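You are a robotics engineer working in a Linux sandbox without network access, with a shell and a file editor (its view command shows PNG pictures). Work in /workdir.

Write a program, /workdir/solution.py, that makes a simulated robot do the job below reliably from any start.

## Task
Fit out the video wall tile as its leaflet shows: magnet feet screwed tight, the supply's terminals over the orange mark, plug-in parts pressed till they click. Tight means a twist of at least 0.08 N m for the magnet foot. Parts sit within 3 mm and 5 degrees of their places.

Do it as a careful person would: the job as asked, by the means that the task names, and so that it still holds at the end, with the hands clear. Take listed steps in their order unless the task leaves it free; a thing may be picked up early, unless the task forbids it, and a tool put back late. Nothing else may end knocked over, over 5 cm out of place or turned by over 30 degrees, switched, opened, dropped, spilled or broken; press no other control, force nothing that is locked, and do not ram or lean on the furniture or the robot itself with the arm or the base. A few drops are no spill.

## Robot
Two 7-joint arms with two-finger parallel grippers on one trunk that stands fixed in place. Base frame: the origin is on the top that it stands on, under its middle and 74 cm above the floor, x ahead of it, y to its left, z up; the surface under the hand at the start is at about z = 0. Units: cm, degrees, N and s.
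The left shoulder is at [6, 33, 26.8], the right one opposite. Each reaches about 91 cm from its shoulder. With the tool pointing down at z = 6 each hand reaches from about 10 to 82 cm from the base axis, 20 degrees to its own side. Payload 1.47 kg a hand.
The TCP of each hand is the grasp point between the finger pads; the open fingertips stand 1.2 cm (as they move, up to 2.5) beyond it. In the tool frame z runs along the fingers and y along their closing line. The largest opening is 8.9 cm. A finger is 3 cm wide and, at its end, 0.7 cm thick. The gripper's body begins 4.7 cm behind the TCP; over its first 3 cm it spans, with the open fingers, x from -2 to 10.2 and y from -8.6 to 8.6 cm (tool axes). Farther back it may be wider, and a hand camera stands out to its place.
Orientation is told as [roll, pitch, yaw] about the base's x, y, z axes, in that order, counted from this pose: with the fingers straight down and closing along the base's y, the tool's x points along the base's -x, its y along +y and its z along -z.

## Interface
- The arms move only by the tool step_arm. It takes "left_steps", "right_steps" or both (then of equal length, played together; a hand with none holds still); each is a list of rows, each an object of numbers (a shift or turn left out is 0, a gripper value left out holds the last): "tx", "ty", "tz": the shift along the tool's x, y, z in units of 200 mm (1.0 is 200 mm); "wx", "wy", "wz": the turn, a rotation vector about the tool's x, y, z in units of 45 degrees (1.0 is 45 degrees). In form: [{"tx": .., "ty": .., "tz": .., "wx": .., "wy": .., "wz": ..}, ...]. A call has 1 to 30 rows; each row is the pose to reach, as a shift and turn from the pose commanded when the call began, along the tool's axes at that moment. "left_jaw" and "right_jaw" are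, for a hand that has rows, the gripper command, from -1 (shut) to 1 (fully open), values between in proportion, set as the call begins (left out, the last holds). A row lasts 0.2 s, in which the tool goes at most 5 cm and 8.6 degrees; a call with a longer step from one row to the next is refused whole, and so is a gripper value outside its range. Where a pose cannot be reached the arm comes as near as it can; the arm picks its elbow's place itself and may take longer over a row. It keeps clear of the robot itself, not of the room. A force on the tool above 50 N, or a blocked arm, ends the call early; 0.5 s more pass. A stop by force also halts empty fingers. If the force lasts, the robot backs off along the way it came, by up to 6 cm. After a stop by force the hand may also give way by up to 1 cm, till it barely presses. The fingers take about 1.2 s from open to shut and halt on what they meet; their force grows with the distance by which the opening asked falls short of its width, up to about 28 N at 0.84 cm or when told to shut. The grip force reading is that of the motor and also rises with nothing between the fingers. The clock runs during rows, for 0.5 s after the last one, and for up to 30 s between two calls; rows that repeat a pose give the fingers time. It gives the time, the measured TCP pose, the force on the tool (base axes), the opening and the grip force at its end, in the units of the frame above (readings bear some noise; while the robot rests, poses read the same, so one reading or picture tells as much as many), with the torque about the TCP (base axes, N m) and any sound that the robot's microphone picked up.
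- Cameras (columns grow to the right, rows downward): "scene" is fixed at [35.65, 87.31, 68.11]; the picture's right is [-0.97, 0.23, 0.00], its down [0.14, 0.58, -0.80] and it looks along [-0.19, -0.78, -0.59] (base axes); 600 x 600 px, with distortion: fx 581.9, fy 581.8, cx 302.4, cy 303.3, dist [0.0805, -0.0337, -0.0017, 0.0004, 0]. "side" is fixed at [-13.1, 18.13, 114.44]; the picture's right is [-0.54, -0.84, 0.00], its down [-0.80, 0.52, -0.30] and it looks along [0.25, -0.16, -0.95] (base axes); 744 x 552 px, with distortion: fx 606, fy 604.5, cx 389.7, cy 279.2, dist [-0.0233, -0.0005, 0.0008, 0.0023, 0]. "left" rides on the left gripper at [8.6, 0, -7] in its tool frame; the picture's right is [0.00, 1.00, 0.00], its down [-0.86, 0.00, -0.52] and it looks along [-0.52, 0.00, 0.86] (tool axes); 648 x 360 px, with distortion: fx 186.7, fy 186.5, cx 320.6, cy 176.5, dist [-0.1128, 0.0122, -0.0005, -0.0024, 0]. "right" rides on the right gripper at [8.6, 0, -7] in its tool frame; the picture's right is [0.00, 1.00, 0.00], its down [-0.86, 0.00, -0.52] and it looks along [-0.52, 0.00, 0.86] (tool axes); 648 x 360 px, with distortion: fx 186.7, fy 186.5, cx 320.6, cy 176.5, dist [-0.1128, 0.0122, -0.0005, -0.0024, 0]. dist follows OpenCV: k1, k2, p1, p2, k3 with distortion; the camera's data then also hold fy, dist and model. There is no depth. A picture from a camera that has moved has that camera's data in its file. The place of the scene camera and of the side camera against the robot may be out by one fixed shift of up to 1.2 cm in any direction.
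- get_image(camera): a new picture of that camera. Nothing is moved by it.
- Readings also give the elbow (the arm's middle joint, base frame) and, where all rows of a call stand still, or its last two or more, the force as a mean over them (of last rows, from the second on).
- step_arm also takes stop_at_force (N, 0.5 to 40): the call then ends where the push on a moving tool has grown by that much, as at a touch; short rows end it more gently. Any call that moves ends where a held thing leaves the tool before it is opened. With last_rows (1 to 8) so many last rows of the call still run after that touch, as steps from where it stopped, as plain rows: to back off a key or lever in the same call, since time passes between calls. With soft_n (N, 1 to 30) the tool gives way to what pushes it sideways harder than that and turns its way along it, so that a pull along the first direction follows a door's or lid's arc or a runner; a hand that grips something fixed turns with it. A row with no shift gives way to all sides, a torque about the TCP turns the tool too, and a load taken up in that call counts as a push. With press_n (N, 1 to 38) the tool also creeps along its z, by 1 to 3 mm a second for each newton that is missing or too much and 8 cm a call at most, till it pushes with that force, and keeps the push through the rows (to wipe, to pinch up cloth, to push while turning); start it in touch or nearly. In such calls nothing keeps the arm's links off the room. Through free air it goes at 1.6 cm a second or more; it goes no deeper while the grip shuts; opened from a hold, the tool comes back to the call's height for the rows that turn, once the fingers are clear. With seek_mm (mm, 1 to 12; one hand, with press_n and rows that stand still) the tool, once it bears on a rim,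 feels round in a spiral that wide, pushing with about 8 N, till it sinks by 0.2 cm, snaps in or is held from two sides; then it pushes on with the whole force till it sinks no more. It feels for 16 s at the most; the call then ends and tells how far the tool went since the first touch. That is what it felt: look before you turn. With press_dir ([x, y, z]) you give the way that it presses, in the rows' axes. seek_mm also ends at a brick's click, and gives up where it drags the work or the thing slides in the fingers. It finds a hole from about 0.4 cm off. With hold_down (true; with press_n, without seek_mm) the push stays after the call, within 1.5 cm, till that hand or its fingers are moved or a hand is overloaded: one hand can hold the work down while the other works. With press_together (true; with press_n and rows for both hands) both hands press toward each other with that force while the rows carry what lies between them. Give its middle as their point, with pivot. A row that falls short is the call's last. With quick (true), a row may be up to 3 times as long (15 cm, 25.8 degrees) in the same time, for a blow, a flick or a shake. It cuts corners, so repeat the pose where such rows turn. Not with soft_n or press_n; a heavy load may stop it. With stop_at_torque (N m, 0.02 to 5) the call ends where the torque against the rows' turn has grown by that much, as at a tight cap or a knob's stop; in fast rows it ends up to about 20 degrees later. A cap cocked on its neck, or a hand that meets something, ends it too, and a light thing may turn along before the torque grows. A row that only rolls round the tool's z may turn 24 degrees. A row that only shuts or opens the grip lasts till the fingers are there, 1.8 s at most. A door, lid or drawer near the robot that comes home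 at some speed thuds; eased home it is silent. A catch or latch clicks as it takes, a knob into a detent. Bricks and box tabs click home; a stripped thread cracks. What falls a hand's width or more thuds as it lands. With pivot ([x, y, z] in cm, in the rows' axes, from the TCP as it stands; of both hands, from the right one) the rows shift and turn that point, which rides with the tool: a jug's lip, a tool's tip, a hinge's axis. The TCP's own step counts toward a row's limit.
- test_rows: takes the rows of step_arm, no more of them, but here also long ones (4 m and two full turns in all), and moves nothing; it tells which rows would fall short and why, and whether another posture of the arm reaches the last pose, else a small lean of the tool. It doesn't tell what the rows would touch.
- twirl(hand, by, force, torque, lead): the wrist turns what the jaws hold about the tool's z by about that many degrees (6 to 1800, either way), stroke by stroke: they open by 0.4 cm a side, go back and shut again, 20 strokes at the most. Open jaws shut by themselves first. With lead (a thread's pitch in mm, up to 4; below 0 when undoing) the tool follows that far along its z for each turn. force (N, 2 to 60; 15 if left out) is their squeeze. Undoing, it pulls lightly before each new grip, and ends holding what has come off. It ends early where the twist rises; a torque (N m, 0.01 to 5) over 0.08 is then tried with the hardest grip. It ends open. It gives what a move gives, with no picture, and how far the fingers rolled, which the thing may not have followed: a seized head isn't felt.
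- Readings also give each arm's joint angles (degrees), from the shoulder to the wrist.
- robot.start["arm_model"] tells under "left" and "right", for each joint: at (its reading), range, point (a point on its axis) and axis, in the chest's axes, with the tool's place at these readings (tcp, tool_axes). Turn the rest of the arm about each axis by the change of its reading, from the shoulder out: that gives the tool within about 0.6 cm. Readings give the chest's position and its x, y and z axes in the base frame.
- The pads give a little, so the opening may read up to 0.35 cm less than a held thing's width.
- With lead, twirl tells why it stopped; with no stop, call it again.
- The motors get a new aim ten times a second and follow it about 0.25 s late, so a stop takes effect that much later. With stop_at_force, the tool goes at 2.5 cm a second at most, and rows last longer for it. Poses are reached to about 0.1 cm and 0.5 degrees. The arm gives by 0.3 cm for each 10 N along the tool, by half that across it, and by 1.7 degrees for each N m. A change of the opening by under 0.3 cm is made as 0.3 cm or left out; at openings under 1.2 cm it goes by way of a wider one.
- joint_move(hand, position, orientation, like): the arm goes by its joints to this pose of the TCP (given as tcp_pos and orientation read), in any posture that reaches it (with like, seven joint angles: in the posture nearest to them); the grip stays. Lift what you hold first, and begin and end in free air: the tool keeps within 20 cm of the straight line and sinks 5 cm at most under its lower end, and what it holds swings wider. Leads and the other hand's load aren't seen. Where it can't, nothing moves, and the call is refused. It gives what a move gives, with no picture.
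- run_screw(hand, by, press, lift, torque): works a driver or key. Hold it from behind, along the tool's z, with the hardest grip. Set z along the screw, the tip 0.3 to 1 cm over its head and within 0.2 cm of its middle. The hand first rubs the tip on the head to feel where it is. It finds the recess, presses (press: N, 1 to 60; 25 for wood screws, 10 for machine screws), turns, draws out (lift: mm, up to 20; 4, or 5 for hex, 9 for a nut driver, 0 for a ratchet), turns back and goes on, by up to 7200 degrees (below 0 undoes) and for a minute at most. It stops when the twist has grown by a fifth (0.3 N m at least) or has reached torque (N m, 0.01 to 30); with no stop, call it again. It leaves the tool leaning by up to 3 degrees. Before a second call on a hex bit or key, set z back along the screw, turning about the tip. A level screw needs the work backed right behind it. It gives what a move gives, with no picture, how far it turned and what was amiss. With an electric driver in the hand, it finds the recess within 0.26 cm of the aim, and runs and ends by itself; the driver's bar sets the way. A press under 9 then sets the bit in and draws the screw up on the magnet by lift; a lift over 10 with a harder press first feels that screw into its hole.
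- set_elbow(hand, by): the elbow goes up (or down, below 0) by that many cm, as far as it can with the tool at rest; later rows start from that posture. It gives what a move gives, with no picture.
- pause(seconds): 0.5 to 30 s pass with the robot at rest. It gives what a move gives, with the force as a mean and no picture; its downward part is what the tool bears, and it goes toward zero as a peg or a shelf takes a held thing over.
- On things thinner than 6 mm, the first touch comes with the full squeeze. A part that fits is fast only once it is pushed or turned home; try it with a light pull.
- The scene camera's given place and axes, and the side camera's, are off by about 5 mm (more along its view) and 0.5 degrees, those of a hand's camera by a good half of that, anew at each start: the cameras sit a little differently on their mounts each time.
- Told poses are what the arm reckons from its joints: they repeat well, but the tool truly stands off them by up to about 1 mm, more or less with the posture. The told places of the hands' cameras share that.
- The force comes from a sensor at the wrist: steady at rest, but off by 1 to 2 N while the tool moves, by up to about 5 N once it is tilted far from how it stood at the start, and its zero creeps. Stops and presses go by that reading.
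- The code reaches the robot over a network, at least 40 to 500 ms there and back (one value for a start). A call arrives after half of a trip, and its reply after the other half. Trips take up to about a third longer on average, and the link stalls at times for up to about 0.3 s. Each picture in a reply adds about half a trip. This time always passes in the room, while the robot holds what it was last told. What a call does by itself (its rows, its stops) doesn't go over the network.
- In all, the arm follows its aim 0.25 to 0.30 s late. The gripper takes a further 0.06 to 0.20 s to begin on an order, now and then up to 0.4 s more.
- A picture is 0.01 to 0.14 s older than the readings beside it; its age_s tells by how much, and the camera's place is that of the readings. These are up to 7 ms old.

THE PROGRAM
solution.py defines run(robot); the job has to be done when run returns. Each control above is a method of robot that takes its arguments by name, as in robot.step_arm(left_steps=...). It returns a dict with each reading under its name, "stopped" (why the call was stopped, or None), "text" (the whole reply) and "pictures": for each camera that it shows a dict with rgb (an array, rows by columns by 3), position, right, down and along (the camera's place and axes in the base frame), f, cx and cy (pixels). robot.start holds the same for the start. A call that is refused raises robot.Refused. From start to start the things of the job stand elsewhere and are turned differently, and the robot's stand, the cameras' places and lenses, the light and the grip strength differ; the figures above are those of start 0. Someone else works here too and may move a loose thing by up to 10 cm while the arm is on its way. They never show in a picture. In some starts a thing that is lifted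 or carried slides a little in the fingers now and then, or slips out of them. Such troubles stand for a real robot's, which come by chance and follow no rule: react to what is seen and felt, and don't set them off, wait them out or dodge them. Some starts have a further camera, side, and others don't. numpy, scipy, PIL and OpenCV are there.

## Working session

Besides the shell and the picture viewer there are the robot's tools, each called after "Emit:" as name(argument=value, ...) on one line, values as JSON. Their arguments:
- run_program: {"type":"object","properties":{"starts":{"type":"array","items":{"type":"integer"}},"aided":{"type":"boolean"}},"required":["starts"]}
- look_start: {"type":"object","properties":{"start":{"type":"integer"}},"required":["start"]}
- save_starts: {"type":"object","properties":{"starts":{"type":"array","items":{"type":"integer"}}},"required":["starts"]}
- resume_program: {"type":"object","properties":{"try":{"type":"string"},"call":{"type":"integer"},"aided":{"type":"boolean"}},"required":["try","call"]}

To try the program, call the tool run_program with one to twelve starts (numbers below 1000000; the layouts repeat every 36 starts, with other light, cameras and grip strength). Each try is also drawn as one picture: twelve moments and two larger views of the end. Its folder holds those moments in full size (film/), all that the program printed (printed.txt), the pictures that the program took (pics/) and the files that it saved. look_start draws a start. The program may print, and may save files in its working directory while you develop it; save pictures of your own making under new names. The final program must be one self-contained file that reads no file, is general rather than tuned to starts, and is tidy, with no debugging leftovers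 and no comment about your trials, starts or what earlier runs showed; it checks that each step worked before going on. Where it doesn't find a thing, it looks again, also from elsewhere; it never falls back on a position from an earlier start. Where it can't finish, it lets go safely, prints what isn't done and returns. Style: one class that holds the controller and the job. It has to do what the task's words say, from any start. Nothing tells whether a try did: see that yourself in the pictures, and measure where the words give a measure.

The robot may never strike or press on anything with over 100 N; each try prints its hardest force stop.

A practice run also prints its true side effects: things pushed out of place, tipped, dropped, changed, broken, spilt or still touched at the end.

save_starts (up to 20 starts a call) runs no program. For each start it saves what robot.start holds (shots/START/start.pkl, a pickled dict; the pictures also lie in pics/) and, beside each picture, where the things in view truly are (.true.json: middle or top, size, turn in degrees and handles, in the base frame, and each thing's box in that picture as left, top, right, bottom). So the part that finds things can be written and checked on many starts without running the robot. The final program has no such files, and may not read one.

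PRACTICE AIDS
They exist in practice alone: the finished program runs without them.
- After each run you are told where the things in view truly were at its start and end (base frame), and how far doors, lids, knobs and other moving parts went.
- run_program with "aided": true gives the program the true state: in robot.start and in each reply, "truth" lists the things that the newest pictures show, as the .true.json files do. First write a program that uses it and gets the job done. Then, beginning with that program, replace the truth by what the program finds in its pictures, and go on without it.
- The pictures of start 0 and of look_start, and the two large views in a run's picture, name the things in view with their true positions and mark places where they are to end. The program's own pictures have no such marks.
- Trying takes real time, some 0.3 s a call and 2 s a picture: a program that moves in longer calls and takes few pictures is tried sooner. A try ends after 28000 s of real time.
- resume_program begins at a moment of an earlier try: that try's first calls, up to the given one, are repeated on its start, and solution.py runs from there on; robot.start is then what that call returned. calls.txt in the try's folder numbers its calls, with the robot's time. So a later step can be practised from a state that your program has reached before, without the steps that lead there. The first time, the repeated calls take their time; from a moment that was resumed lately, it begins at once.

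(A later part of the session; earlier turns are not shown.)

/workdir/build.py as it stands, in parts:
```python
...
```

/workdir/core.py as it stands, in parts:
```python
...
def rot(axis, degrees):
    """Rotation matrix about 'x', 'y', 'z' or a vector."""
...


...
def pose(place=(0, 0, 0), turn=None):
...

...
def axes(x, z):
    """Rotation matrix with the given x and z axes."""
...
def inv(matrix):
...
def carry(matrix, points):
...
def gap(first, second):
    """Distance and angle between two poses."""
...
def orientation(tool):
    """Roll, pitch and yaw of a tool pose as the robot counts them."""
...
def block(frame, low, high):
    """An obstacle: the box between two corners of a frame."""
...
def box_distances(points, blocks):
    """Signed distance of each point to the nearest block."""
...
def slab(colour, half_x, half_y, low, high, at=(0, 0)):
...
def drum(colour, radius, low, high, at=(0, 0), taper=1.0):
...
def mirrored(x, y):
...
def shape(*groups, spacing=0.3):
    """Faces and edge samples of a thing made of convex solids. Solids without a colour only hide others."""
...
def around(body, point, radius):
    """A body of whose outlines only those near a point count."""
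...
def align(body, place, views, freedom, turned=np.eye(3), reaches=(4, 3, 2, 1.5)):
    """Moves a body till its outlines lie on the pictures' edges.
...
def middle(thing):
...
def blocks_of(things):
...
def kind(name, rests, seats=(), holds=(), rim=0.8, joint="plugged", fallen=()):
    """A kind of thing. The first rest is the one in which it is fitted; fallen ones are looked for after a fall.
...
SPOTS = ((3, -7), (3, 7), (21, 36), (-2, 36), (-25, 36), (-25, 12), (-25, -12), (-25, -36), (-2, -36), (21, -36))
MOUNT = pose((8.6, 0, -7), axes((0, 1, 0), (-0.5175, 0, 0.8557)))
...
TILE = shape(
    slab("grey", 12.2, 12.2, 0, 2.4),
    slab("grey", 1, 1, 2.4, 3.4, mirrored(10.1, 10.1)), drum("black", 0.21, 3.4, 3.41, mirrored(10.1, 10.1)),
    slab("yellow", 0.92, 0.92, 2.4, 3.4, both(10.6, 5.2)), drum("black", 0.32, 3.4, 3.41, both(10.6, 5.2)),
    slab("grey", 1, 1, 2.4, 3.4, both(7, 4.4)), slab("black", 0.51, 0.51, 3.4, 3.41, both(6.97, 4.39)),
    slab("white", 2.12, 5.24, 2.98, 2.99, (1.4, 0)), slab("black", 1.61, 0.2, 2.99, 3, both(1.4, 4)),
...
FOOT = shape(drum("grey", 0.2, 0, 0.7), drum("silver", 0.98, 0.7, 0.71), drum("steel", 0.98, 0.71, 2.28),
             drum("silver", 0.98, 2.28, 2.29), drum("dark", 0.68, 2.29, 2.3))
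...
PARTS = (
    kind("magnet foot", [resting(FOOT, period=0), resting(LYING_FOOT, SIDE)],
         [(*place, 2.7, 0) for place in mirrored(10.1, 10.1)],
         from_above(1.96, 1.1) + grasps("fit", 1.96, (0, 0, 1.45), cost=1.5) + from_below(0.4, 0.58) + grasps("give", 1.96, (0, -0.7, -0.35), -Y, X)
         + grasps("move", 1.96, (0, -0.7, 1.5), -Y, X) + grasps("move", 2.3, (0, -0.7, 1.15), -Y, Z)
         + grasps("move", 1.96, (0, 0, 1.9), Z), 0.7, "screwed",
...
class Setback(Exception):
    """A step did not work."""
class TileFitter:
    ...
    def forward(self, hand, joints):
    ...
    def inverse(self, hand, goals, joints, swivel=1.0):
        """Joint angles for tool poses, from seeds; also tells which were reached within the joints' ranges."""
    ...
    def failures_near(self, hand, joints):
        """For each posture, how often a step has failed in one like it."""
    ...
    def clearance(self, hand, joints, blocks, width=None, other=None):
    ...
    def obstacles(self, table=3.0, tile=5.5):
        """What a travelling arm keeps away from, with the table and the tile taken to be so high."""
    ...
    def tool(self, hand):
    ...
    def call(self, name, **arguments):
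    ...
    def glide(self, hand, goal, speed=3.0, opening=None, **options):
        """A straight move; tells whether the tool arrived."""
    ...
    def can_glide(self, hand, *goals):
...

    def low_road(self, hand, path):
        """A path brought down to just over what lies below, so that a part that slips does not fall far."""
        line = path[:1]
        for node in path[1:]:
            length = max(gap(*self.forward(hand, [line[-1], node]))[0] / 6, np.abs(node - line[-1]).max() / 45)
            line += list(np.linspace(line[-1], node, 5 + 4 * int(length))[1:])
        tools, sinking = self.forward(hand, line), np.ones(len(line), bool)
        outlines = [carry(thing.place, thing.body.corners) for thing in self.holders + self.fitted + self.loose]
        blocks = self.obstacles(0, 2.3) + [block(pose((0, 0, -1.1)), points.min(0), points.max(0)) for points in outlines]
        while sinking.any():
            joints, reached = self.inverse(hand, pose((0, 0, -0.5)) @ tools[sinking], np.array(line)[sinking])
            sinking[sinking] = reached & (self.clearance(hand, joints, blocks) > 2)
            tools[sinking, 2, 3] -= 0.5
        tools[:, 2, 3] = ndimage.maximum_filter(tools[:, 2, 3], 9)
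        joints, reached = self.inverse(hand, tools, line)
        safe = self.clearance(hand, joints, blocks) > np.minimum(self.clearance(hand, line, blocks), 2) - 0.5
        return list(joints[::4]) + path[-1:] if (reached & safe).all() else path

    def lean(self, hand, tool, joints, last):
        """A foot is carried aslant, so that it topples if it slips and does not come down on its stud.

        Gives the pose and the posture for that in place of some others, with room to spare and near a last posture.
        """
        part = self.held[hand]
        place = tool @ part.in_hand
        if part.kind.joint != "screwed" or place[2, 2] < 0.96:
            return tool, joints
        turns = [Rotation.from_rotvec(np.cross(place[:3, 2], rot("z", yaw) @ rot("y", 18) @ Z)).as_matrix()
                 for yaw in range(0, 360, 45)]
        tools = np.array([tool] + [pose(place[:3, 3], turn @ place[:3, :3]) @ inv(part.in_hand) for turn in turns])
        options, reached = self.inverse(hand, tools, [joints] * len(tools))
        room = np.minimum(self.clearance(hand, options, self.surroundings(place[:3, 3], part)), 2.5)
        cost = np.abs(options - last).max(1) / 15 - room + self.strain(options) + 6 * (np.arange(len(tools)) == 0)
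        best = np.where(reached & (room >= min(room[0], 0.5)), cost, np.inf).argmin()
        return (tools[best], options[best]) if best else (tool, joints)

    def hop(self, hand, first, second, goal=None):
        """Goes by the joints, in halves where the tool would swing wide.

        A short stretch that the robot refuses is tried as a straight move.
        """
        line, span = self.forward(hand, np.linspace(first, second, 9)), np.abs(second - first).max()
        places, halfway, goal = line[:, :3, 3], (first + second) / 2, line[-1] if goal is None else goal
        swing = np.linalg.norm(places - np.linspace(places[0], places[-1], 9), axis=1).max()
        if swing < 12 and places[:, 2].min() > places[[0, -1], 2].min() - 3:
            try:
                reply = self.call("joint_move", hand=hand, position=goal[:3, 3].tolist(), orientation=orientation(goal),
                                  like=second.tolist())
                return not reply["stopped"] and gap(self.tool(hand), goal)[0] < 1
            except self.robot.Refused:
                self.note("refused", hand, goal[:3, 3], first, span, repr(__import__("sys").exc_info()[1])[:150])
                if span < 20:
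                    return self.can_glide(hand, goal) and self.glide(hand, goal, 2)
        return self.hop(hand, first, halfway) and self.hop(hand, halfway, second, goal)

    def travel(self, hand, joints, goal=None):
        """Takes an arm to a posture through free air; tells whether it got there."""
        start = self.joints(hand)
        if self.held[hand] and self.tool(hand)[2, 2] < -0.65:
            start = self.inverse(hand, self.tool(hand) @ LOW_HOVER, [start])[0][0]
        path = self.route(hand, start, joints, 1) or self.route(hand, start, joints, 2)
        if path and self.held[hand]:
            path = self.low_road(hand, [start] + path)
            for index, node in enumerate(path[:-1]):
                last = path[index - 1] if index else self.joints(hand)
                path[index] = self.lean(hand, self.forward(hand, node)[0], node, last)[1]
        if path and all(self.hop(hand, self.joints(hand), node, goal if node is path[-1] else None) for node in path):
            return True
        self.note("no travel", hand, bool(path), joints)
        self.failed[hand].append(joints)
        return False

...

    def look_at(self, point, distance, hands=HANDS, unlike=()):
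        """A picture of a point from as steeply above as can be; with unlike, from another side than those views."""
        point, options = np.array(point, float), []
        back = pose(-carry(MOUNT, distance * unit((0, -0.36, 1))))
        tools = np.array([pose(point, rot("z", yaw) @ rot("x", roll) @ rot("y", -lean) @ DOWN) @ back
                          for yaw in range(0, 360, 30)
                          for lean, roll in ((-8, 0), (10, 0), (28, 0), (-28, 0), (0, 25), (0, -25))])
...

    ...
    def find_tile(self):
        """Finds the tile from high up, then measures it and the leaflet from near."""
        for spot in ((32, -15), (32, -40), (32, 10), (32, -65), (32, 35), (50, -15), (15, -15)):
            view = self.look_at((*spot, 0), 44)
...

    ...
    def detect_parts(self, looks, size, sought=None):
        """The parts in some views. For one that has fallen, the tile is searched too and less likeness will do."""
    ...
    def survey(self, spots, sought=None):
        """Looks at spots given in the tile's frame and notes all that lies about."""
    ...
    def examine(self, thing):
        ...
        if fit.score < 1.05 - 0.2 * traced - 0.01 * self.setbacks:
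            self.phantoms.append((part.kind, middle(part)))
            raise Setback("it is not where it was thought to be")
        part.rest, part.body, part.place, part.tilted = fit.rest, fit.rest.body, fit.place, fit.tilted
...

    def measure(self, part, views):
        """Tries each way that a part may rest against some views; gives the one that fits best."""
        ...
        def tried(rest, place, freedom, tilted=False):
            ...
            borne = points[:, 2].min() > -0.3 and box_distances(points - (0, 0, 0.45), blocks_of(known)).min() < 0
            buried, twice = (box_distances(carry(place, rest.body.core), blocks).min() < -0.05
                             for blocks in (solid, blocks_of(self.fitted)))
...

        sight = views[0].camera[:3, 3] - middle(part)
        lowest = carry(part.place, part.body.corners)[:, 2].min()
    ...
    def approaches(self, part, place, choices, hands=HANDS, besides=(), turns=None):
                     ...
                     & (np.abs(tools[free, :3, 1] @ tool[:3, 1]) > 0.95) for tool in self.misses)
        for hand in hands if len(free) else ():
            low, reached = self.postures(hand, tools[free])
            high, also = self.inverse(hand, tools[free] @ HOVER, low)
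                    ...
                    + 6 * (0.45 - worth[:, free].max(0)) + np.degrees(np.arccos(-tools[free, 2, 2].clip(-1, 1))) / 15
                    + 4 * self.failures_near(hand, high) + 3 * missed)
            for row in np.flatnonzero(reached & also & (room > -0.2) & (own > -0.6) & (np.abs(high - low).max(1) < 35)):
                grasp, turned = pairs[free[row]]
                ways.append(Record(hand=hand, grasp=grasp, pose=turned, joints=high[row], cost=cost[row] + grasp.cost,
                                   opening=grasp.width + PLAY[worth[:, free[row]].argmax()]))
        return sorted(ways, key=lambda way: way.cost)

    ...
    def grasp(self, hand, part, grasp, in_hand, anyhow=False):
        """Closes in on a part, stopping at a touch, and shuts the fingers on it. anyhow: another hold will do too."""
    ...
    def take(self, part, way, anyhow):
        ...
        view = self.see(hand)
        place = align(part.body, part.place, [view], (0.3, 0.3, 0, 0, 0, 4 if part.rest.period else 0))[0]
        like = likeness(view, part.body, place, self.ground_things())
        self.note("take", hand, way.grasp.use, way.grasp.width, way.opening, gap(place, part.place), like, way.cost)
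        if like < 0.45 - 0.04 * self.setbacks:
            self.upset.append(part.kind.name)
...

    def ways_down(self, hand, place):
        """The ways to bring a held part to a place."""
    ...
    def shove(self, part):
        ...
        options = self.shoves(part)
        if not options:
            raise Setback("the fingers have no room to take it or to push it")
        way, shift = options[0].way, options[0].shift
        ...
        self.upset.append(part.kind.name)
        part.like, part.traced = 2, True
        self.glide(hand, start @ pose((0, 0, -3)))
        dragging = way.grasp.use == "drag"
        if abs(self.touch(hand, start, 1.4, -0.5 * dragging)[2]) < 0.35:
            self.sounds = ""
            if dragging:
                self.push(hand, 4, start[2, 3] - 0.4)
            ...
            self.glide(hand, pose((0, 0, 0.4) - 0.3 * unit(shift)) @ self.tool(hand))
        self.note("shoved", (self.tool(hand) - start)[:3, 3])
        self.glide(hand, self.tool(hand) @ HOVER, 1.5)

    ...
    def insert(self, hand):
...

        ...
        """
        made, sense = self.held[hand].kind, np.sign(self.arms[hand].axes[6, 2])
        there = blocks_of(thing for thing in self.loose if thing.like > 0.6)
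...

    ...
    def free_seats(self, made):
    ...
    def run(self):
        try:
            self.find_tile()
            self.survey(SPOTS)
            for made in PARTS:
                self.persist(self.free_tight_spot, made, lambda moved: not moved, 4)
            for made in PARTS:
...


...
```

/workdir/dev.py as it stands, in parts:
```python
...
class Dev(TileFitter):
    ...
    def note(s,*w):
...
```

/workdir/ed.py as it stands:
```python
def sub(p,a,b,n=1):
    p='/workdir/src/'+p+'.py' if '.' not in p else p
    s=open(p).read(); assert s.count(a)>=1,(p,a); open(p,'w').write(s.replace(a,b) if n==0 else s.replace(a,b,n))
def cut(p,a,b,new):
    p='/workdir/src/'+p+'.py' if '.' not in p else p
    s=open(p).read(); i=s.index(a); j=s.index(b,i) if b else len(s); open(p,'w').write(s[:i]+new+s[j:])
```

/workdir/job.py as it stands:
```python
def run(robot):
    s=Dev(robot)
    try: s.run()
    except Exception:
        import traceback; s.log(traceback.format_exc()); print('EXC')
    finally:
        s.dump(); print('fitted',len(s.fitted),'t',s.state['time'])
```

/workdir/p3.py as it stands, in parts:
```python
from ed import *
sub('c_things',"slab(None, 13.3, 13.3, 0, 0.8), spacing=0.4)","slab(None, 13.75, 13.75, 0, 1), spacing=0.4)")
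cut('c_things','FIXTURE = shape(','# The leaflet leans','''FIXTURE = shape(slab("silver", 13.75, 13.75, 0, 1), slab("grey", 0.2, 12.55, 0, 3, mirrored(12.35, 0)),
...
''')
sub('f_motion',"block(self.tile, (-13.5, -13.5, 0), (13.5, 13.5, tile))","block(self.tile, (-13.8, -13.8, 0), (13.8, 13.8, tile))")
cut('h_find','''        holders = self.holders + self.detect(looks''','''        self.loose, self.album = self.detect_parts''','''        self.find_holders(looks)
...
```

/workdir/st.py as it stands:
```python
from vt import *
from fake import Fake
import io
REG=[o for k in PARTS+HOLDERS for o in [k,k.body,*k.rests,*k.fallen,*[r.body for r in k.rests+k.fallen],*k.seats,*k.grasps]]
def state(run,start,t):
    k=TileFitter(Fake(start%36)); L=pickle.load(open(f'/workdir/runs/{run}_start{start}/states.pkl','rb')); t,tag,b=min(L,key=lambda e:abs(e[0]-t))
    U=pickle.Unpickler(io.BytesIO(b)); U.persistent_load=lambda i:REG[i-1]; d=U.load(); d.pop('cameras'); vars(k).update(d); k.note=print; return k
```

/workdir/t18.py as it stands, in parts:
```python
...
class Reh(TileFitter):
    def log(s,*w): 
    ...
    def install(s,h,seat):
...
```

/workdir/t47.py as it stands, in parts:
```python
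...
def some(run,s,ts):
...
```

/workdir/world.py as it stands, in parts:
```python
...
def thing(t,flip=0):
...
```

```bash
cd /workdir && cat > t65.py <<'E'
from t47 import *
for run,s,t0,t1,X in [('053',141,1245,1267,(26.5,-9.2,3.4)),('053',141,1425,1444,(26.45,-9.5,2.9)),('053',140,255,277,(26.8,1.1,3)),('053',135,1230,1250,(26.5,-9.5,2.9)),('053',142,1150,1169,(46.3,-19.3,2.9)),('053',141,640,660,(34.9,4.4,3.4)),('053',135,1415,1427,(26.9,-6.4,3.4))]:
    k=state(run,s,t0); V=[v for v in some(run,s,[(t0,t1)]) if v.tag=='examine']; made=PARTS[0]; k.upset.append(made.name); r=made.rests[1]; k.note=lambda *a:None
    p=Record(kind=made,rest=r,body=r.body,place=pose((X[0],X[1],X[2]-.98))@r.pose); f=k.measure(p,V)
    F=[(middle(x).round(1).tolist(),round(x.like,2)) for x in k.detect_parts([(V[0],np.array(X))],30,made) if x.kind is made and np.abs(carry(inv(k.tile),middle(x))).max()<13]
    print(s,t0,len(V),carry(f.place,f.rest.body.middle),round(f.score,2),F[:3])
E
export OMP_NUM_THREADS=1 OPENBLAS_NUM_THREADS=1; python3 t65.py; python3 - <<'E'
from ed import *
sub('c_things','''    slab("grey", 1, 1, 2.4, 3.4, mirrored(10.1, 10.1)), drum("black", 0.21, 3.4, 3.41, mirrored(10.1, 10.1)),
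''','''    slab("grey", 1, 1, 2.4, 3.39, mirrored(10.1, 10.1)), slab("silver", 1, 1, 3.39, 3.4, mirrored(10.1, 10.1)),
    drum("black", 0.21, 3.4, 3.41, mirrored(10.1, 10.1)),
''')
cut('h_find','            buried, twice = (','        sight = views','''            core = carry(place, rest.body.core)
            buried = box_distances(core, solid).min() < -0.05
            impossible = box_distances(core, blocks_of(self.fitted)).min() < -0.05 or box_distances(core.mean(0), solid) < -0.1
            return Record(rest=rest, place=place, tilted=tilted,
                          score=support + looks - 0.06 * tilted - 0.3 * (not (borne or on_table and not tilted))
                          - 0.4 * buried - impossible)

''')
# carrying
cut('f_motion','    def low_road(','    def lean(','''    def low_road(self, hand, path):
        """A path brought down to just over what lies below, so that a part that slips does not fall far."""
        line = path[:1]
        for node in path[1:]:
            length = max(gap(*self.forward(hand, [line[-1], node]))[0] / 6, np.abs(node - line[-1]).max() / 45)
            line += list(np.linspace(line[-1], node, 5 + 4 * int(length))[1:])
        tools, sinking = self.forward(hand, line), np.abs(np.array(line)[:, 5]) > 20
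        outlines = [carry(thing.place, thing.body.corners) for thing in self.holders + self.fitted + self.loose]
        blocks = self.obstacles(0, 2.3) + [block(pose((0, 0, -1.1)), points.min(0), points.max(0)) for points in outlines]
        while sinking.any():
            joints, reached = self.inverse(hand, pose((0, 0, -0.5)) @ tools[sinking], np.array(line)[sinking])
            sinking[sinking] = reached & (self.clearance(hand, joints, blocks) > 2)
            tools[sinking, 2, 3] -= 0.5
        tools[:, 2, 3] = ndimage.maximum_filter(tools[:, 2, 3], 9)
        joints, reached = self.inverse(hand, tools, line)
        safe = self.clearance(hand, joints, blocks) > np.minimum(self.clearance(hand, line, blocks), 2) - 0.5
        for road in [list(joints[::4])] * int((reached & safe).all()) + [path[:-1]]:
            leaning = [self.joints(hand)]
            for node in road:
                leaning.append(self.lean(hand, self.forward(hand, node)[0], node, leaning[-1])[1])
            for nodes in (leaning + path[-1:], leaning[:1] + road + path[-1:]):
                legs = np.linspace(nodes[:-1], nodes[1:], 7, axis=1)
                gaps = self.clearance(hand, legs.reshape(-1, 7), blocks).reshape(legs.shape[:2])
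                if (gaps.min(1) > np.minimum(gaps[:, ::6].min(1), 2) - 0.8).all():
                    self.note("road", len(road), nodes[1] is not road[0], len(path))
                    return nodes[1:]
        self.note("road plain")
        return path

''')
sub('f_motion','''            for index, node in enumerate(path[:-1]):
                last = path[index - 1] if index else self.joints(hand)
                path[index] = self.lean(hand, self.forward(hand, node)[0], node, last)[1]
''','')
sub('f_motion','''        if path and all(self.hop(hand, self.joints(hand), node, goal if node is path[-1] else None) for node in path):''','''        if path and all(self.hop(hand, self.joints(hand), node, goal if node is path[-1] else None) for node in path):''')
cut('f_motion','''            try:
                reply = self.call("joint_move"''','''    def travel(''','''            try:
                self.call("joint_move", hand=hand, position=goal[:3, 3].tolist(), orientation=orientation(goal),
                          like=second.tolist())
            except self.robot.Refused:
                self.note("refused", hand, goal[:3, 3], first, span)
                if span >= 20:
                    return self.hop(hand, first, halfway) and self.hop(hand, halfway, second, goal)
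                if not self.can_glide(hand, goal):
                    return False
                self.glide(hand, goal, 2)
            return not self.state["stopped"] and gap(self.tool(hand), goal)[0] < 1
        return self.hop(hand, first, halfway) and self.hop(hand, halfway, second, goal)

''')
# screwing postures
sub('i_plan','''        for hand in hands if len(free) else ():
            low, reached''','''        screwing = part.kind.joint == "screwed" and any(gap(place, self.tile @ seat)[0] < 1 for seat in part.kind.seats)
        for hand in hands if len(free) else ():
            low, reached''')
sub('i_plan','''                    + 4 * self.failures_near(hand, high) + 3 * missed)
''','''                    + 4 * self.failures_near(hand, high) + 3 * missed)
            if screwing:
                # The wrist needs room to turn on, and has none where it is flipped over.
                cost += np.maximum(np.sign(self.arms[hand].axes[6, 2]) * low[:, 6], 0) / 80 + 12 * (np.abs(low[:, 4]) > 90)
''')
cut('k_fit','''        made, sense = self.held[hand].kind''','''        if not options:
            raise Setback("it cannot be fitted''','''        made, there = self.held[hand].kind, blocks_of(thing for thing in self.loose if thing.like > 0.6)
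        options = [(way.cost + 20 * (box_distances(carry(self.tile @ seat, made.body.middle), there) < 0.3), seat, way)
                   for seat in self.free_seats(made) for way in self.ways_down(hand, self.tile @ seat)]
''')
# cameras
sub('h_find','''        """Finds the tile from high up, then measures it and the leaflet from near."""
''','''        """Finds the tile from high up, then measures it and the leaflet from near."""
''')
sub('l_job','''            self.find_tile()
            self.survey(SPOTS)
''','''            self.find_tile()
            self.survey(SPOTS)
            self.calibrate_both()
''')
sub('g_look','''    def look_at(''','''    def calibrate_both(self):
        """Lets a camera that has hardly been used look at the table, so that it is calibrated before it guides a grasp."""
        for hand, camera in self.cameras.items():
            views = []
            for side in (1, 0.6, 1.2, 0.8, 0.4):
                if len(camera.frames) < 2 or camera.mount is MOUNT:
                    views += filter(None, [self.look_at((32, side * self.arms[hand].points[0, 1], 0), 30, [hand], views)])

    def look_at(''')
sub('j_hand','''        place = align(part.body, part.place, [view], (0.3, 0.3, 0, 0, 0, 4 if part.rest.period else 0))[0]
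''','''        place, support = align(part.body, part.place, [view], (0.3, 0.3, 0, 0, 0, 4 if part.rest.period else 0))
''')
sub('j_hand','''gap(place, part.place), like, way.cost)
        if like < 0.45 - 0.04 * self.setbacks:''','''gap(place, part.place), like, support, way.cost)
        if max(like, support - 0.15) < 0.45 - 0.04 * self.setbacks:''')
sub('j_hand','''        part.like, part.traced = 2, True
        self.glide(hand, start @ pose((0, 0, -3)))''','''        self.phantoms.append((part.kind, middle(part)))
        self.glide(hand, start @ pose((0, 0, -3)))''')
sub('j_hand','''            self.sounds = ""
            if dragging:''','''            part.like, part.traced, self.sounds = 2, True, ""
            if dragging:''')
sub('j_hand','''        self.note("shoved", ''','''        else:
            part.like, part.traced = 0.4, False
        self.note("shoved", ''')
E
python3 build.py job.py; echo; python3 t65.py
```

```text
141 1245 3 [26.41 -8.75  3.01] 0.83 [([26.5, -9.1, 4.3], 0.64)]
141 1425 3 [26.91 -9.2   3.09] 0.77 [([26.4, -9.3, 4.6], 0.85), ([26.5, -9.1, 4.3], 0.57), ([23.7, -11.6, 2.2], 0.35)]
140 255 3 [26.75  0.64  4.01] 0.88 [([26.8, 0.9, 4.6], 0.67), ([27.2, -3.5, 4.4], 0.61), ([24.8, -2.7, 3.4], 0.51)]
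135 1230 3 [26.5  -9.22  3.7 ] 0.81 [([26.4, -9.1, 4.3], 0.72)]
142 1150 3 [ 45.96 -19.1    3.24] 0.75 [([46.6, -18.9, 4.5], 0.6), ([46.6, -18.9, 4.3], 0.45), ([37.6, -18.2, 4.5], 0.37)]
141 640 3 [34.94  4.43  3.36] 0.97 [([26.8, -7.5, 4.4], 0.74), ([27.3, 5.2, 4.6], 0.44), ([39.9, -2.4, 4.0], 0.42)]
135 1415 2 [26.2  -6.2   3.23] 1.47 [([26.4, -9.1, 4.3], 0.46)]

141 1245 3 [26.67 -9.    3.71] 0.52 []
141 1425 3 [26.39 -9.26  3.73] 0.59 [([23.7, -11.6, 2.2], 0.35), ([30.5, -4.0, 3.4], 0.34), ([28.0, -3.7, 3.6], 0.34)]
140 255 3 [26.75  0.64  4.01] 0.86 [([27.2, -3.5, 4.4], 0.61), ([24.8, -2.7, 3.4], 0.51), ([24.7, -4.4, 4.2], 0.38)]
135 1230 3 [26.79 -9.21  3.19] 0.6 []
142 1150 3 [ 46.57 -19.05   3.53] 0.47 [([37.6, -18.2, 4.5], 0.37), ([45.1, -13.7, 3.5], 0.35)]
141 640 3 [34.94  4.43  3.36] 0.97 [([27.3, 5.2, 4.6], 0.44), ([39.9, -2.4, 4.0], 0.42), ([36.0, 5.0, 4.1], 0.38)]
135 1415 2 [26.2  -6.2   3.23] 1.47 []
```

```bash
cd /workdir && export OMP_NUM_THREADS=1 OPENBLAS_NUM_THREADS=1; cat > t66.py <<'E'
from t47 import *
import re,importlib.util
src=''.join(open(f'/workdir/src_bak7/{f}.py').read() for f in('a_head','b_vision','c_things')); O={}; exec(src,O)
D=[]
for s in range(131,143):
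    ts=[int(m[1]) for m in re.finditer(r'\[(\d+)\] in hand',open(f'runs/053_start{s}/log.txt').read())][:4]
    k=state('053',s,ts[0])
    for v in some('053',s,[(t-1,t+1) for t in ts]):
        if v.tag!='sight': continue
        seat=min(PARTS[0].seats,key=lambda x:np.linalg.norm((k.tile@x)[:2,3]-v.tool[:2,3])); E=[]
        v.screens+=[(FOOT,v.tool@pose((0,0,3.6),rot('x',180)))]
        for T in(O['TILE'],TILE):
            tile=align(T,k.tile,[v],(.15,.15,.05,.1,.1,.3))[0]; tile,sup=align(around(T,seat[:3,3],FOOT.radius+1.8),tile,[v],(.1,.1,0,0,0,0),reaches=(3,2,1.5)); E.append((tile@seat)[:3,3]@v.tool[:3,:2])
        D.append(E[1]-E[0])
D=np.array(D); print(len(D),D.mean(0),D.std(0),np.abs(D).max(0))
E
python3 t66.py; head -c 600 t18.py
```

```text
47 [-0.03 -0.  ] [0.03 0.02] [0.09 0.06]
"""kinematic rehearsal of the whole job on true layouts"""
from vt import *
from world import *
import world as W
from multiprocessing import Pool
class Reh(TileFitter):
    def log(s,*w): 
        if 'fitted' not in str(w[-1]): s.out.append(' '.join(map(str,w)))
    def note(s,*w):
        if w[0]=='tight': s.out.append(f'tight {w[1]:.1f} {w[2]:.1f}')
        if w[0]=='no travel' and 0: s.out.append(f'NT {w[1][0]} {s.joints(w[1]).round().astype(int)}>{w[3].round().astype(int)}')
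    def see(s,h): return s.viewpoint(h,s.joints(h),s.joints(OTHER[h]))
    def set_jaws(s,h,o): s.robot.st[h+'_widt
```

```bash
cd /workdir && export OMP_NUM_THREADS=1 OPENBLAS_NUM_THREADS=1; tail -n +13 t18.py | cut -c1-220
```

```text
    def set_jaws(s,h,o): s.robot.st[h+'_width']=o; s.state=s.robot.st
    def can_glide(s,*a): return True
    def glide(s,h,T,*a,**k): s.state=s.robot.setq(h,s.inverse(h,T,[s.joints(h)])[0][0]); return True
    def call(s,name,**a):
        if s.held[a['hand']]: s.zs.append(carry(s.tool(a['hand'])@s.held[a['hand']].in_hand,s.held[a['hand']].body.corners)[:,2].min())
        s.state=getattr(s.robot,name)(**a); return s.state
    def survey(s,spots,sought=None):
        if sought: raise Setback('lost')
        n=sum(bool(s.look_at(carry(s.tile,(*p,0)),30)) for p in spots)
        if n<len(spots): s.out.append(f'survey {n}')
    def examine(s,t):
        a=s.look_at(middle(t),19) or s.look_at(middle(t),28)
        if not a: t.like-=.3; raise Setback('no view')
        b=s.look_at(middle(t),17,[a.hand],[a]) or s.look_at(middle(t),20,unlike=[a])
        if not b or np.degrees(np.arccos(unit(a.camera[:3,3]-middle(t))@unit(b.camera[:3,3]-middle(t))))<15: s.out.append(f'poor views {t.kind.name}')
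        t.like=.75-.02*s.setbacks; return t
    def take(s,p,w,a):
        s.set_jaws(w.hand,p.kind and w.opening); s.reach(w,p.place); s.set_jaws(w.hand,w.grasp.width); s.n+=1
        if w.cost>6: s.out.append(f'{p.kind.name} take {w.cost:.1f}')
        s.held[w.hand]=p; p.in_hand=inv(w.pose); p.width=w.grasp.width; s.loose=[x for x in s.loose if x is not p]; s.lift(w.hand)
    def let_go(s,h,P,o): p=s.held[h]; p.place=P; p.like=2; s.loose.append(p); s.held[h]=None; s.set_jaws(h,o); s.glide(h,s.tool(h)@HOVER)
    def put_down(s,h,first=()):
        p=s.held[h]; super().put_down(h,first); p.place=pose((0,0,.5))@p.place; p.tilted=False
    def hand_over(s,g,fit):
        p,t=s.held[g],OTHER[g]; s.set_jaws(t,fit.grasp.width+1.5)
        for o in s.meeting(g,fit):
            if s.go(g,o.giving,o.give) and s.travel(t,o.taking,o.give@o.take@STAND_OFF[0]): break
        else: raise Setback('no meet')
        s.glide(t,o.give@o.take); s.set_jaws(t,fit.grasp.width); s.held[t]=Record(**{**vars(p),'rest':p.kind.rests[0],'body':p.kind.body,'in_hand':inv(o.take)@p.in_hand,'width':fit.grasp.width}); s.held[g]=None; s.glide(
    def install(s,h,seat):
        p,w=s.held[h],s.ways_down(h,s.tile@seat)
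        if not w: raise Setback('cannot be fitted as held')
        if w[0].cost>4.5: s.out.append(f'{p.kind.name} fit {w[0].cost:.1f}')
        s.reach(w[0],s.tile@seat); s.held[h]=None; p.place=s.tile@seat; s.tick_off(p,seat)
    def find_tile(s): pass
    def shove(s,p):
        o=s.shoves(p); s.out.append(f'SHOVE {p.kind.name} {o and o[0].shift.round()}')
        if not o: raise Setback('no shove')
        s.reach(o[0].way,o[0].place); p.place=pose(o[0].shift)@p.place
    def lift(s,h): s.glide(h,s.tool(h)@LOW_HOVER)
def one(a):
    n,flip=a; k=world(n,flip); k.__class__=Reh; k.out=[]; k.zs=[]; k.n=0; t0=time.time(); N=len(k.loose)
    for kd in PARTS: 
        m=sum(p.kind is kd for p in k.loose)
        if m<len(kd.seats): k.fitted+=[Record(body=kd.body,place=k.tile@st,seat=st) for st in kd.seats[m:]]
    k.run()
    from collections import Counter
    return f"{n}/{flip} {time.time()-t0:.0f}s picks {k.n}/{N} hops {k.robot.n} z {np.percentile(k.zs,[0,25,50,75,90,100]).round(1)} "+'; '.join(f'{a}'+(f' x{c}' if c>1 else '') for a,c in Counter(k.out).items() if a!='th
if __name__=='__main__':
    with Pool(2) as P:
        for r in P.imap(one,eval(sys.argv[1])): print(r,flush=True)
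```

```bash
cd /workdir && export OMP_NUM_THREADS=1 OPENBLAS_NUM_THREADS=1; python3 - <<'E'
from ed import *
sub('t18.py',"    def install(s,h,seat):\n        p,w=s.held[h],s.ways_down(h,s.tile@seat)\n","    def calibrate_both(s): pass\n    def install(s,h):\n        p=s.held[h]; seat,w=min([(st,s.ways_down(h,s.tile@st)) for st in s.free_seats(p.kind)],key=lambda e:e[1][0].cost if e[1] else 99)\n")
sub('t18.py',"        if w[0]=='tight':","        if w[0]=='road plain' or w[0]=='road' and w[1]==w[3]-1 and w[1]<3: s.out.append(w[0])\n        if w[0]=='tight':")
sub('t18.py',"p.in_hand=inv(w.pose);","p.in_hand=inv(w.pose); p.asked=0;")
E
timeout 560 python3 t18.py "[(n,0) for n in (33,23,29,27,32,2,7,12)]" 2>&1 | cut -c1-330
```

```text
33/0 48s picks 16/15 hops 303 z [ 2.5  4.7  6.4  7.9  9.5 13.1] 
23/0 60s picks 17/15 hops 324 z [ 2.2  4.   5.1  8.7 10.4 13.2] 
29/0 46s picks 18/15 hops 317 z [ 2.5  4.3  5.7  7.4  9.5 13. ] magnet foot fit 15.1
27/0 92s picks 17/15 hops 300 z [ 2.5  4.9  6.5  7.2  9.5 13. ] locating pin take 7.3
32/0 44s picks 17/15 hops 346 z [ 2.4  4.7  6.3  8.5 10.6 16.2] 
2/0 47s picks 18/15 hops 320 z [ 2.5  4.2  6.   7.3  9.5 13. ] road
7/0 38s picks 16/15 hops 291 z [ 2.6  4.2  5.6  7.1  9.5 11.6] 
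12/0 38s picks 18/15 hops 315 z [ 2.4  4.7  6.1  7.2  9.5 13.9] magnet foot: the fingers had no room to take it; poor views power inlet
```

```bash
cd /workdir && python3 build.py && python3 -m pyflakes solution.py 2>&1 | head -5; wc -l solution.py
```

```text
python3.13: No module named pyflakes
2003 solution.py
```

Emit:
run_program(starts=[167,173])

```text
start 167: the program ran to its end; ended at 3781 s after 1873 calls; force stops 0; side effects: none; picture: runs/057_start167/film.png
truly, at the start (base frame, cm): power supply middle [18.0, -45.8, 1.5], turned -81.0 degrees; hub cover middle [37.5, -58.0, 1.5], turned -85.0 degrees; magnet foot middle [35.6, -13.7, 1.0], turned -177.0 degrees; magnet foot middle [18.9, -24.6, 1.2], turned -139.0 degrees; magnet foot middle [12.8, -20.8, 1.2], turned 135.0 degrees; magnet foot middle [7.0, -5.8, 1.2], turned 27.0 degrees; locating pin middle [28.4, 1.9, 2.0], turned 13.0 degrees; locating pin middle [23.0, -4.3, 0.7], turned 92.0 degrees; side lock middle [16.9, 8.4, 0.8], turned 81.0 degrees; side lock middle [7.7, -15.3, 0.8], turned -106.0 degrees; power inlet middle [39.6, -76.4, 1.4], turned 11.0 degrees; power outlet middle [31.0, -72.2, 1.4], turned 44.0 degrees; carrying handle middle [56.1, 3.5, 0.7], turned -39.0 degrees; hub board middle [60.0, -67.9, 0.9], turned -114.0 degrees; receiving card middle [29.0, -63.5, 0.8], turned 98.0 degrees; lock holder middle [43.5, -2.0, 0.7], turned -90.0 degrees
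truly, at the end (base frame, cm): power supply middle [31.2, -29.0, 3.9], turned -90.0 degrees; hub cover middle [37.9, -29.0, 3.9], turned -90.0 degrees; magnet foot middle [46.6, -39.1, 3.9], turned 17.0 degrees; magnet foot middle [46.5, -18.9, 3.9], turned -89.0 degrees; magnet foot middle [26.3, -18.9, 3.9], turned 126.0 degrees; magnet foot middle [26.4, -39.1, 3.9], turned -36.0 degrees; locating pin middle [47.1, -34.1, 4.1], turned -123.0 degrees; locating pin middle [47.1, -23.8, 4.2], turned 97.0 degrees; side lock middle [36.4, -18.8, 3.7], turned 89.0 degrees; side lock middle [36.5, -39.2, 3.7], turned -90.0 degrees; power inlet middle [26.3, -24.4, 4.0], turned 10.0 degrees; power outlet middle [26.3, -33.6, 4.0], turned 26.0 degrees; carrying handle middle [43.5, -29.0, 4.7], turned -90.0 degrees; hub board middle [37.9, -29.0, 3.4], turned -90.0 degrees; receiving card middle [37.9, -29.0, 4.1], turned 90.0 degrees; corner post middle [37.3, 72.0, 7.5], turned -90.0 degrees
[316 s] magnet foot fitted
[529 s] magnet foot fitted
[553 s] magnet foot: it is no longer where it was
[881 s] magnet foot fitted
[1044 s] magnet foot: it does not go into its socket
[1114 s] magnet foot: the fingers did not get hold of it
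[1127 s] magnet foot: it is not where it was thought to be
[1491 s] magnet foot: it is caught
[1682 s] magnet foot: it is caught
[1697 s] magnet foot: it had to be searched for
[1901 s] magnet foot: it is caught
[2046 s] magnet foot fitted
[2126 s] hub board fitted
[2201 s] receiving card fitted
[2281 s] hub cover fitted
[2374 s] power supply fitted
[2512 s] power inlet fitted
[2615 s] power outlet fitted
[2716 s] side lock fitted
[2771 s] side lock: it slipped out of the fingers
[2803 s] side lock: it had to be searched for
[3027 s] side lock fitted
[3073 s] locating pin: it slipped out of the fingers
[3088 s] locating pin: it had to be searched for
[3291 s] locating pin: it is not in its seat
[3312 s] locating pin: it is not where it was thought to be
[3346 s] locating pin: the fingers did not get hold of it
[3403 s] locating pin: it had to be searched for
[3586 s] locating pin fitted
[3656 s] locating pin fitted
[3777 s] carrying handle fitted
[3781 s] the tile is fitted out

start 173: the program ran to its end; ended at 3075 s after 1519 calls; force stops 0; side effects: none; picture: runs/057_start173/film.png
truly, at the start (base frame, cm): power supply middle [7.5, -62.8, 1.5], turned 17.0 degrees; hub cover middle [53.9, -80.7, 1.5], turned -161.0 degrees; magnet foot middle [18.1, -43.3, 1.2], turned 179.0 degrees; magnet foot middle [35.7, -12.5, 1.2], turned -101.0 degrees; magnet foot middle [31.4, -32.2, 1.0], turned -171.0 degrees; magnet foot middle [11.6, -18.8, 1.2], turned -158.0 degrees; locating pin middle [16.2, -49.2, 0.7], turned -99.0 degrees; locating pin middle [30.7, -7.0, 0.7], turned 76.0 degrees; side lock middle [47.1, -7.3, 0.8], turned -118.0 degrees; side lock middle [39.7, -26.6, 1.6], turned -81.0 degrees; power inlet middle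 [41.5, -93.4, 1.4], turned -27.0 degrees; power outlet middle [23.0, -68.6, 1.4], turned 17.0 degrees; carrying handle middle [56.9, -16.2, 0.7], turned -123.0 degrees; hub board middle [30.0, -85.3, 0.9], turned -154.0 degrees; receiving card middle [35.4, -71.4, 0.8], turned -69.0 degrees; knurled knob middle [43.0, 3.0, 0.9], turned -90.0 degrees
truly, at the end (base frame, cm): power supply middle [31.2, -48.9, 3.9], turned -90.0 degrees; hub cover middle [37.9, -48.9, 3.9], turned 90.0 degrees; magnet foot middle [26.3, -59.1, 3.9], turned -66.0 degrees; magnet foot middle [46.5, -59.1, 3.9], turned 65.0 degrees; magnet foot middle [26.3, -38.9, 3.9], turned 29.0 degrees; magnet foot middle [46.5, -38.9, 3.9], turned 53.0 degrees; locating pin middle [47.0, -54.2, 4.1], turned -31.0 degrees; locating pin middle [47.0, -43.8, 4.1], turned 7.0 degrees; side lock middle [36.4, -59.2, 3.7], turned -90.0 degrees; side lock middle [36.4, -38.8, 3.7], turned -90.0 degrees; power inlet middle [26.2, -44.4, 4.0], turned -27.0 degrees; power outlet middle [26.2, -53.6, 4.0], turned 32.0 degrees; carrying handle middle [43.4, -49.0, 4.7], turned 90.0 degrees; hub board middle [37.8, -49.0, 3.4], turned 90.0 degrees; receiving card middle [37.8, -49.0, 4.0], turned 91.0 degrees; corner post middle [37.3, 52.0, 7.5], turned -90.0 degrees
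[222 s] magnet foot: the fingers did not get hold of it
[241 s] magnet foot: it is not where it was thought to be
[456 s] magnet foot fitted
[516 s] magnet foot: it does not meet its socket
[702 s] magnet foot fitted
[1010 s] magnet foot fitted
[1346 s] magnet foot: it is caught
[1522 s] magnet foot: it is caught
[1698 s] magnet foot: it is caught
[1876 s] magnet foot: it is caught
[2015 s] magnet foot fitted
[2090 s] hub board fitted
[2116 s] receiving card: the fingers did not get hold of it
[2172 s] receiving card fitted
[2251 s] hub cover fitted
[2327 s] power supply fitted
[2388 s] power inlet fitted
[2440 s] power outlet fitted
[2450 s] side lock: the fingers had no room to take it
[2557 s] side lock fitted
[2566 s] side lock: it is not where it was thought to be
[2621 s] side lock fitted
[2717 s] locating pin fitted
[2889 s] locating pin fitted
[2987 s] carrying handle: it does not meet its socket
[3072 s] carrying handle fitted
[3075 s] the tile is fitted out
```

```bash
cd /workdir; ls; wc -l src/*; ls runs | tail -5
```

```text
base.py
build.py
caps.py
core.py
crop.py
dev.py
dl.sh
e1.py
e2.py
e3.py
e4.py
e5.py
ed.py
exp_common.py
fake.py
job.py
job2.py
job3.py
job4.py
job5.py
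job6.py
kin.py
lay.py
lg.sh
ll.sh
mon.sh
mon.txt
mont.py
ov.py
p1.py
p2.py
p3.py
pics
plotlay.py
rect.py
reh.txt
runs
sb.sh
shots
show.py
solution.py
src
src_bak1
src_bak2
src_bak3
src_bak4
src_bak5
src_bak6
src_bak7
st.py
start0
t1.py
t10.py
t11.py
t12.py
t13.py
t14.py
t15.py
t16.py
t17.py
t18.py
t19.py
t2.py
t20.py
t21.py
t22.py
t3.py
t30.py
t31.py
t32.py
t33.py
t34.py
t4.py
t40.py
t41.py
t42.py
t43.py
t44.py
t45.py
t46.py
t47.py
t48.py
t49.py
t5.py
t50.py
t51.py
t52.py
t53.py
t54.py
t55.py
t56.py
t57.py
t58.py
t59.py
t6.py
t60.py
t61.py
t62.py
t63.py
t64.py
t65.py
t66.py
t7.py
t8.py
t9.py
tab.py
tilefit.py
tr.py
v
variant.txt
vt.py
world.py
   137 src/a_head.py
   314 src/b_vision.py
   198 src/c_things.py
    27 src/e_class.py
   368 src/f_motion.py
   102 src/g_look.py
   196 src/h_find.py
   171 src/i_plan.py
   154 src/j_hand.py
   211 src/k_fit.py
   148 src/l_job.py
  2026 total
054_start142
055_start142
056_start141
057_start167
057_start173
```

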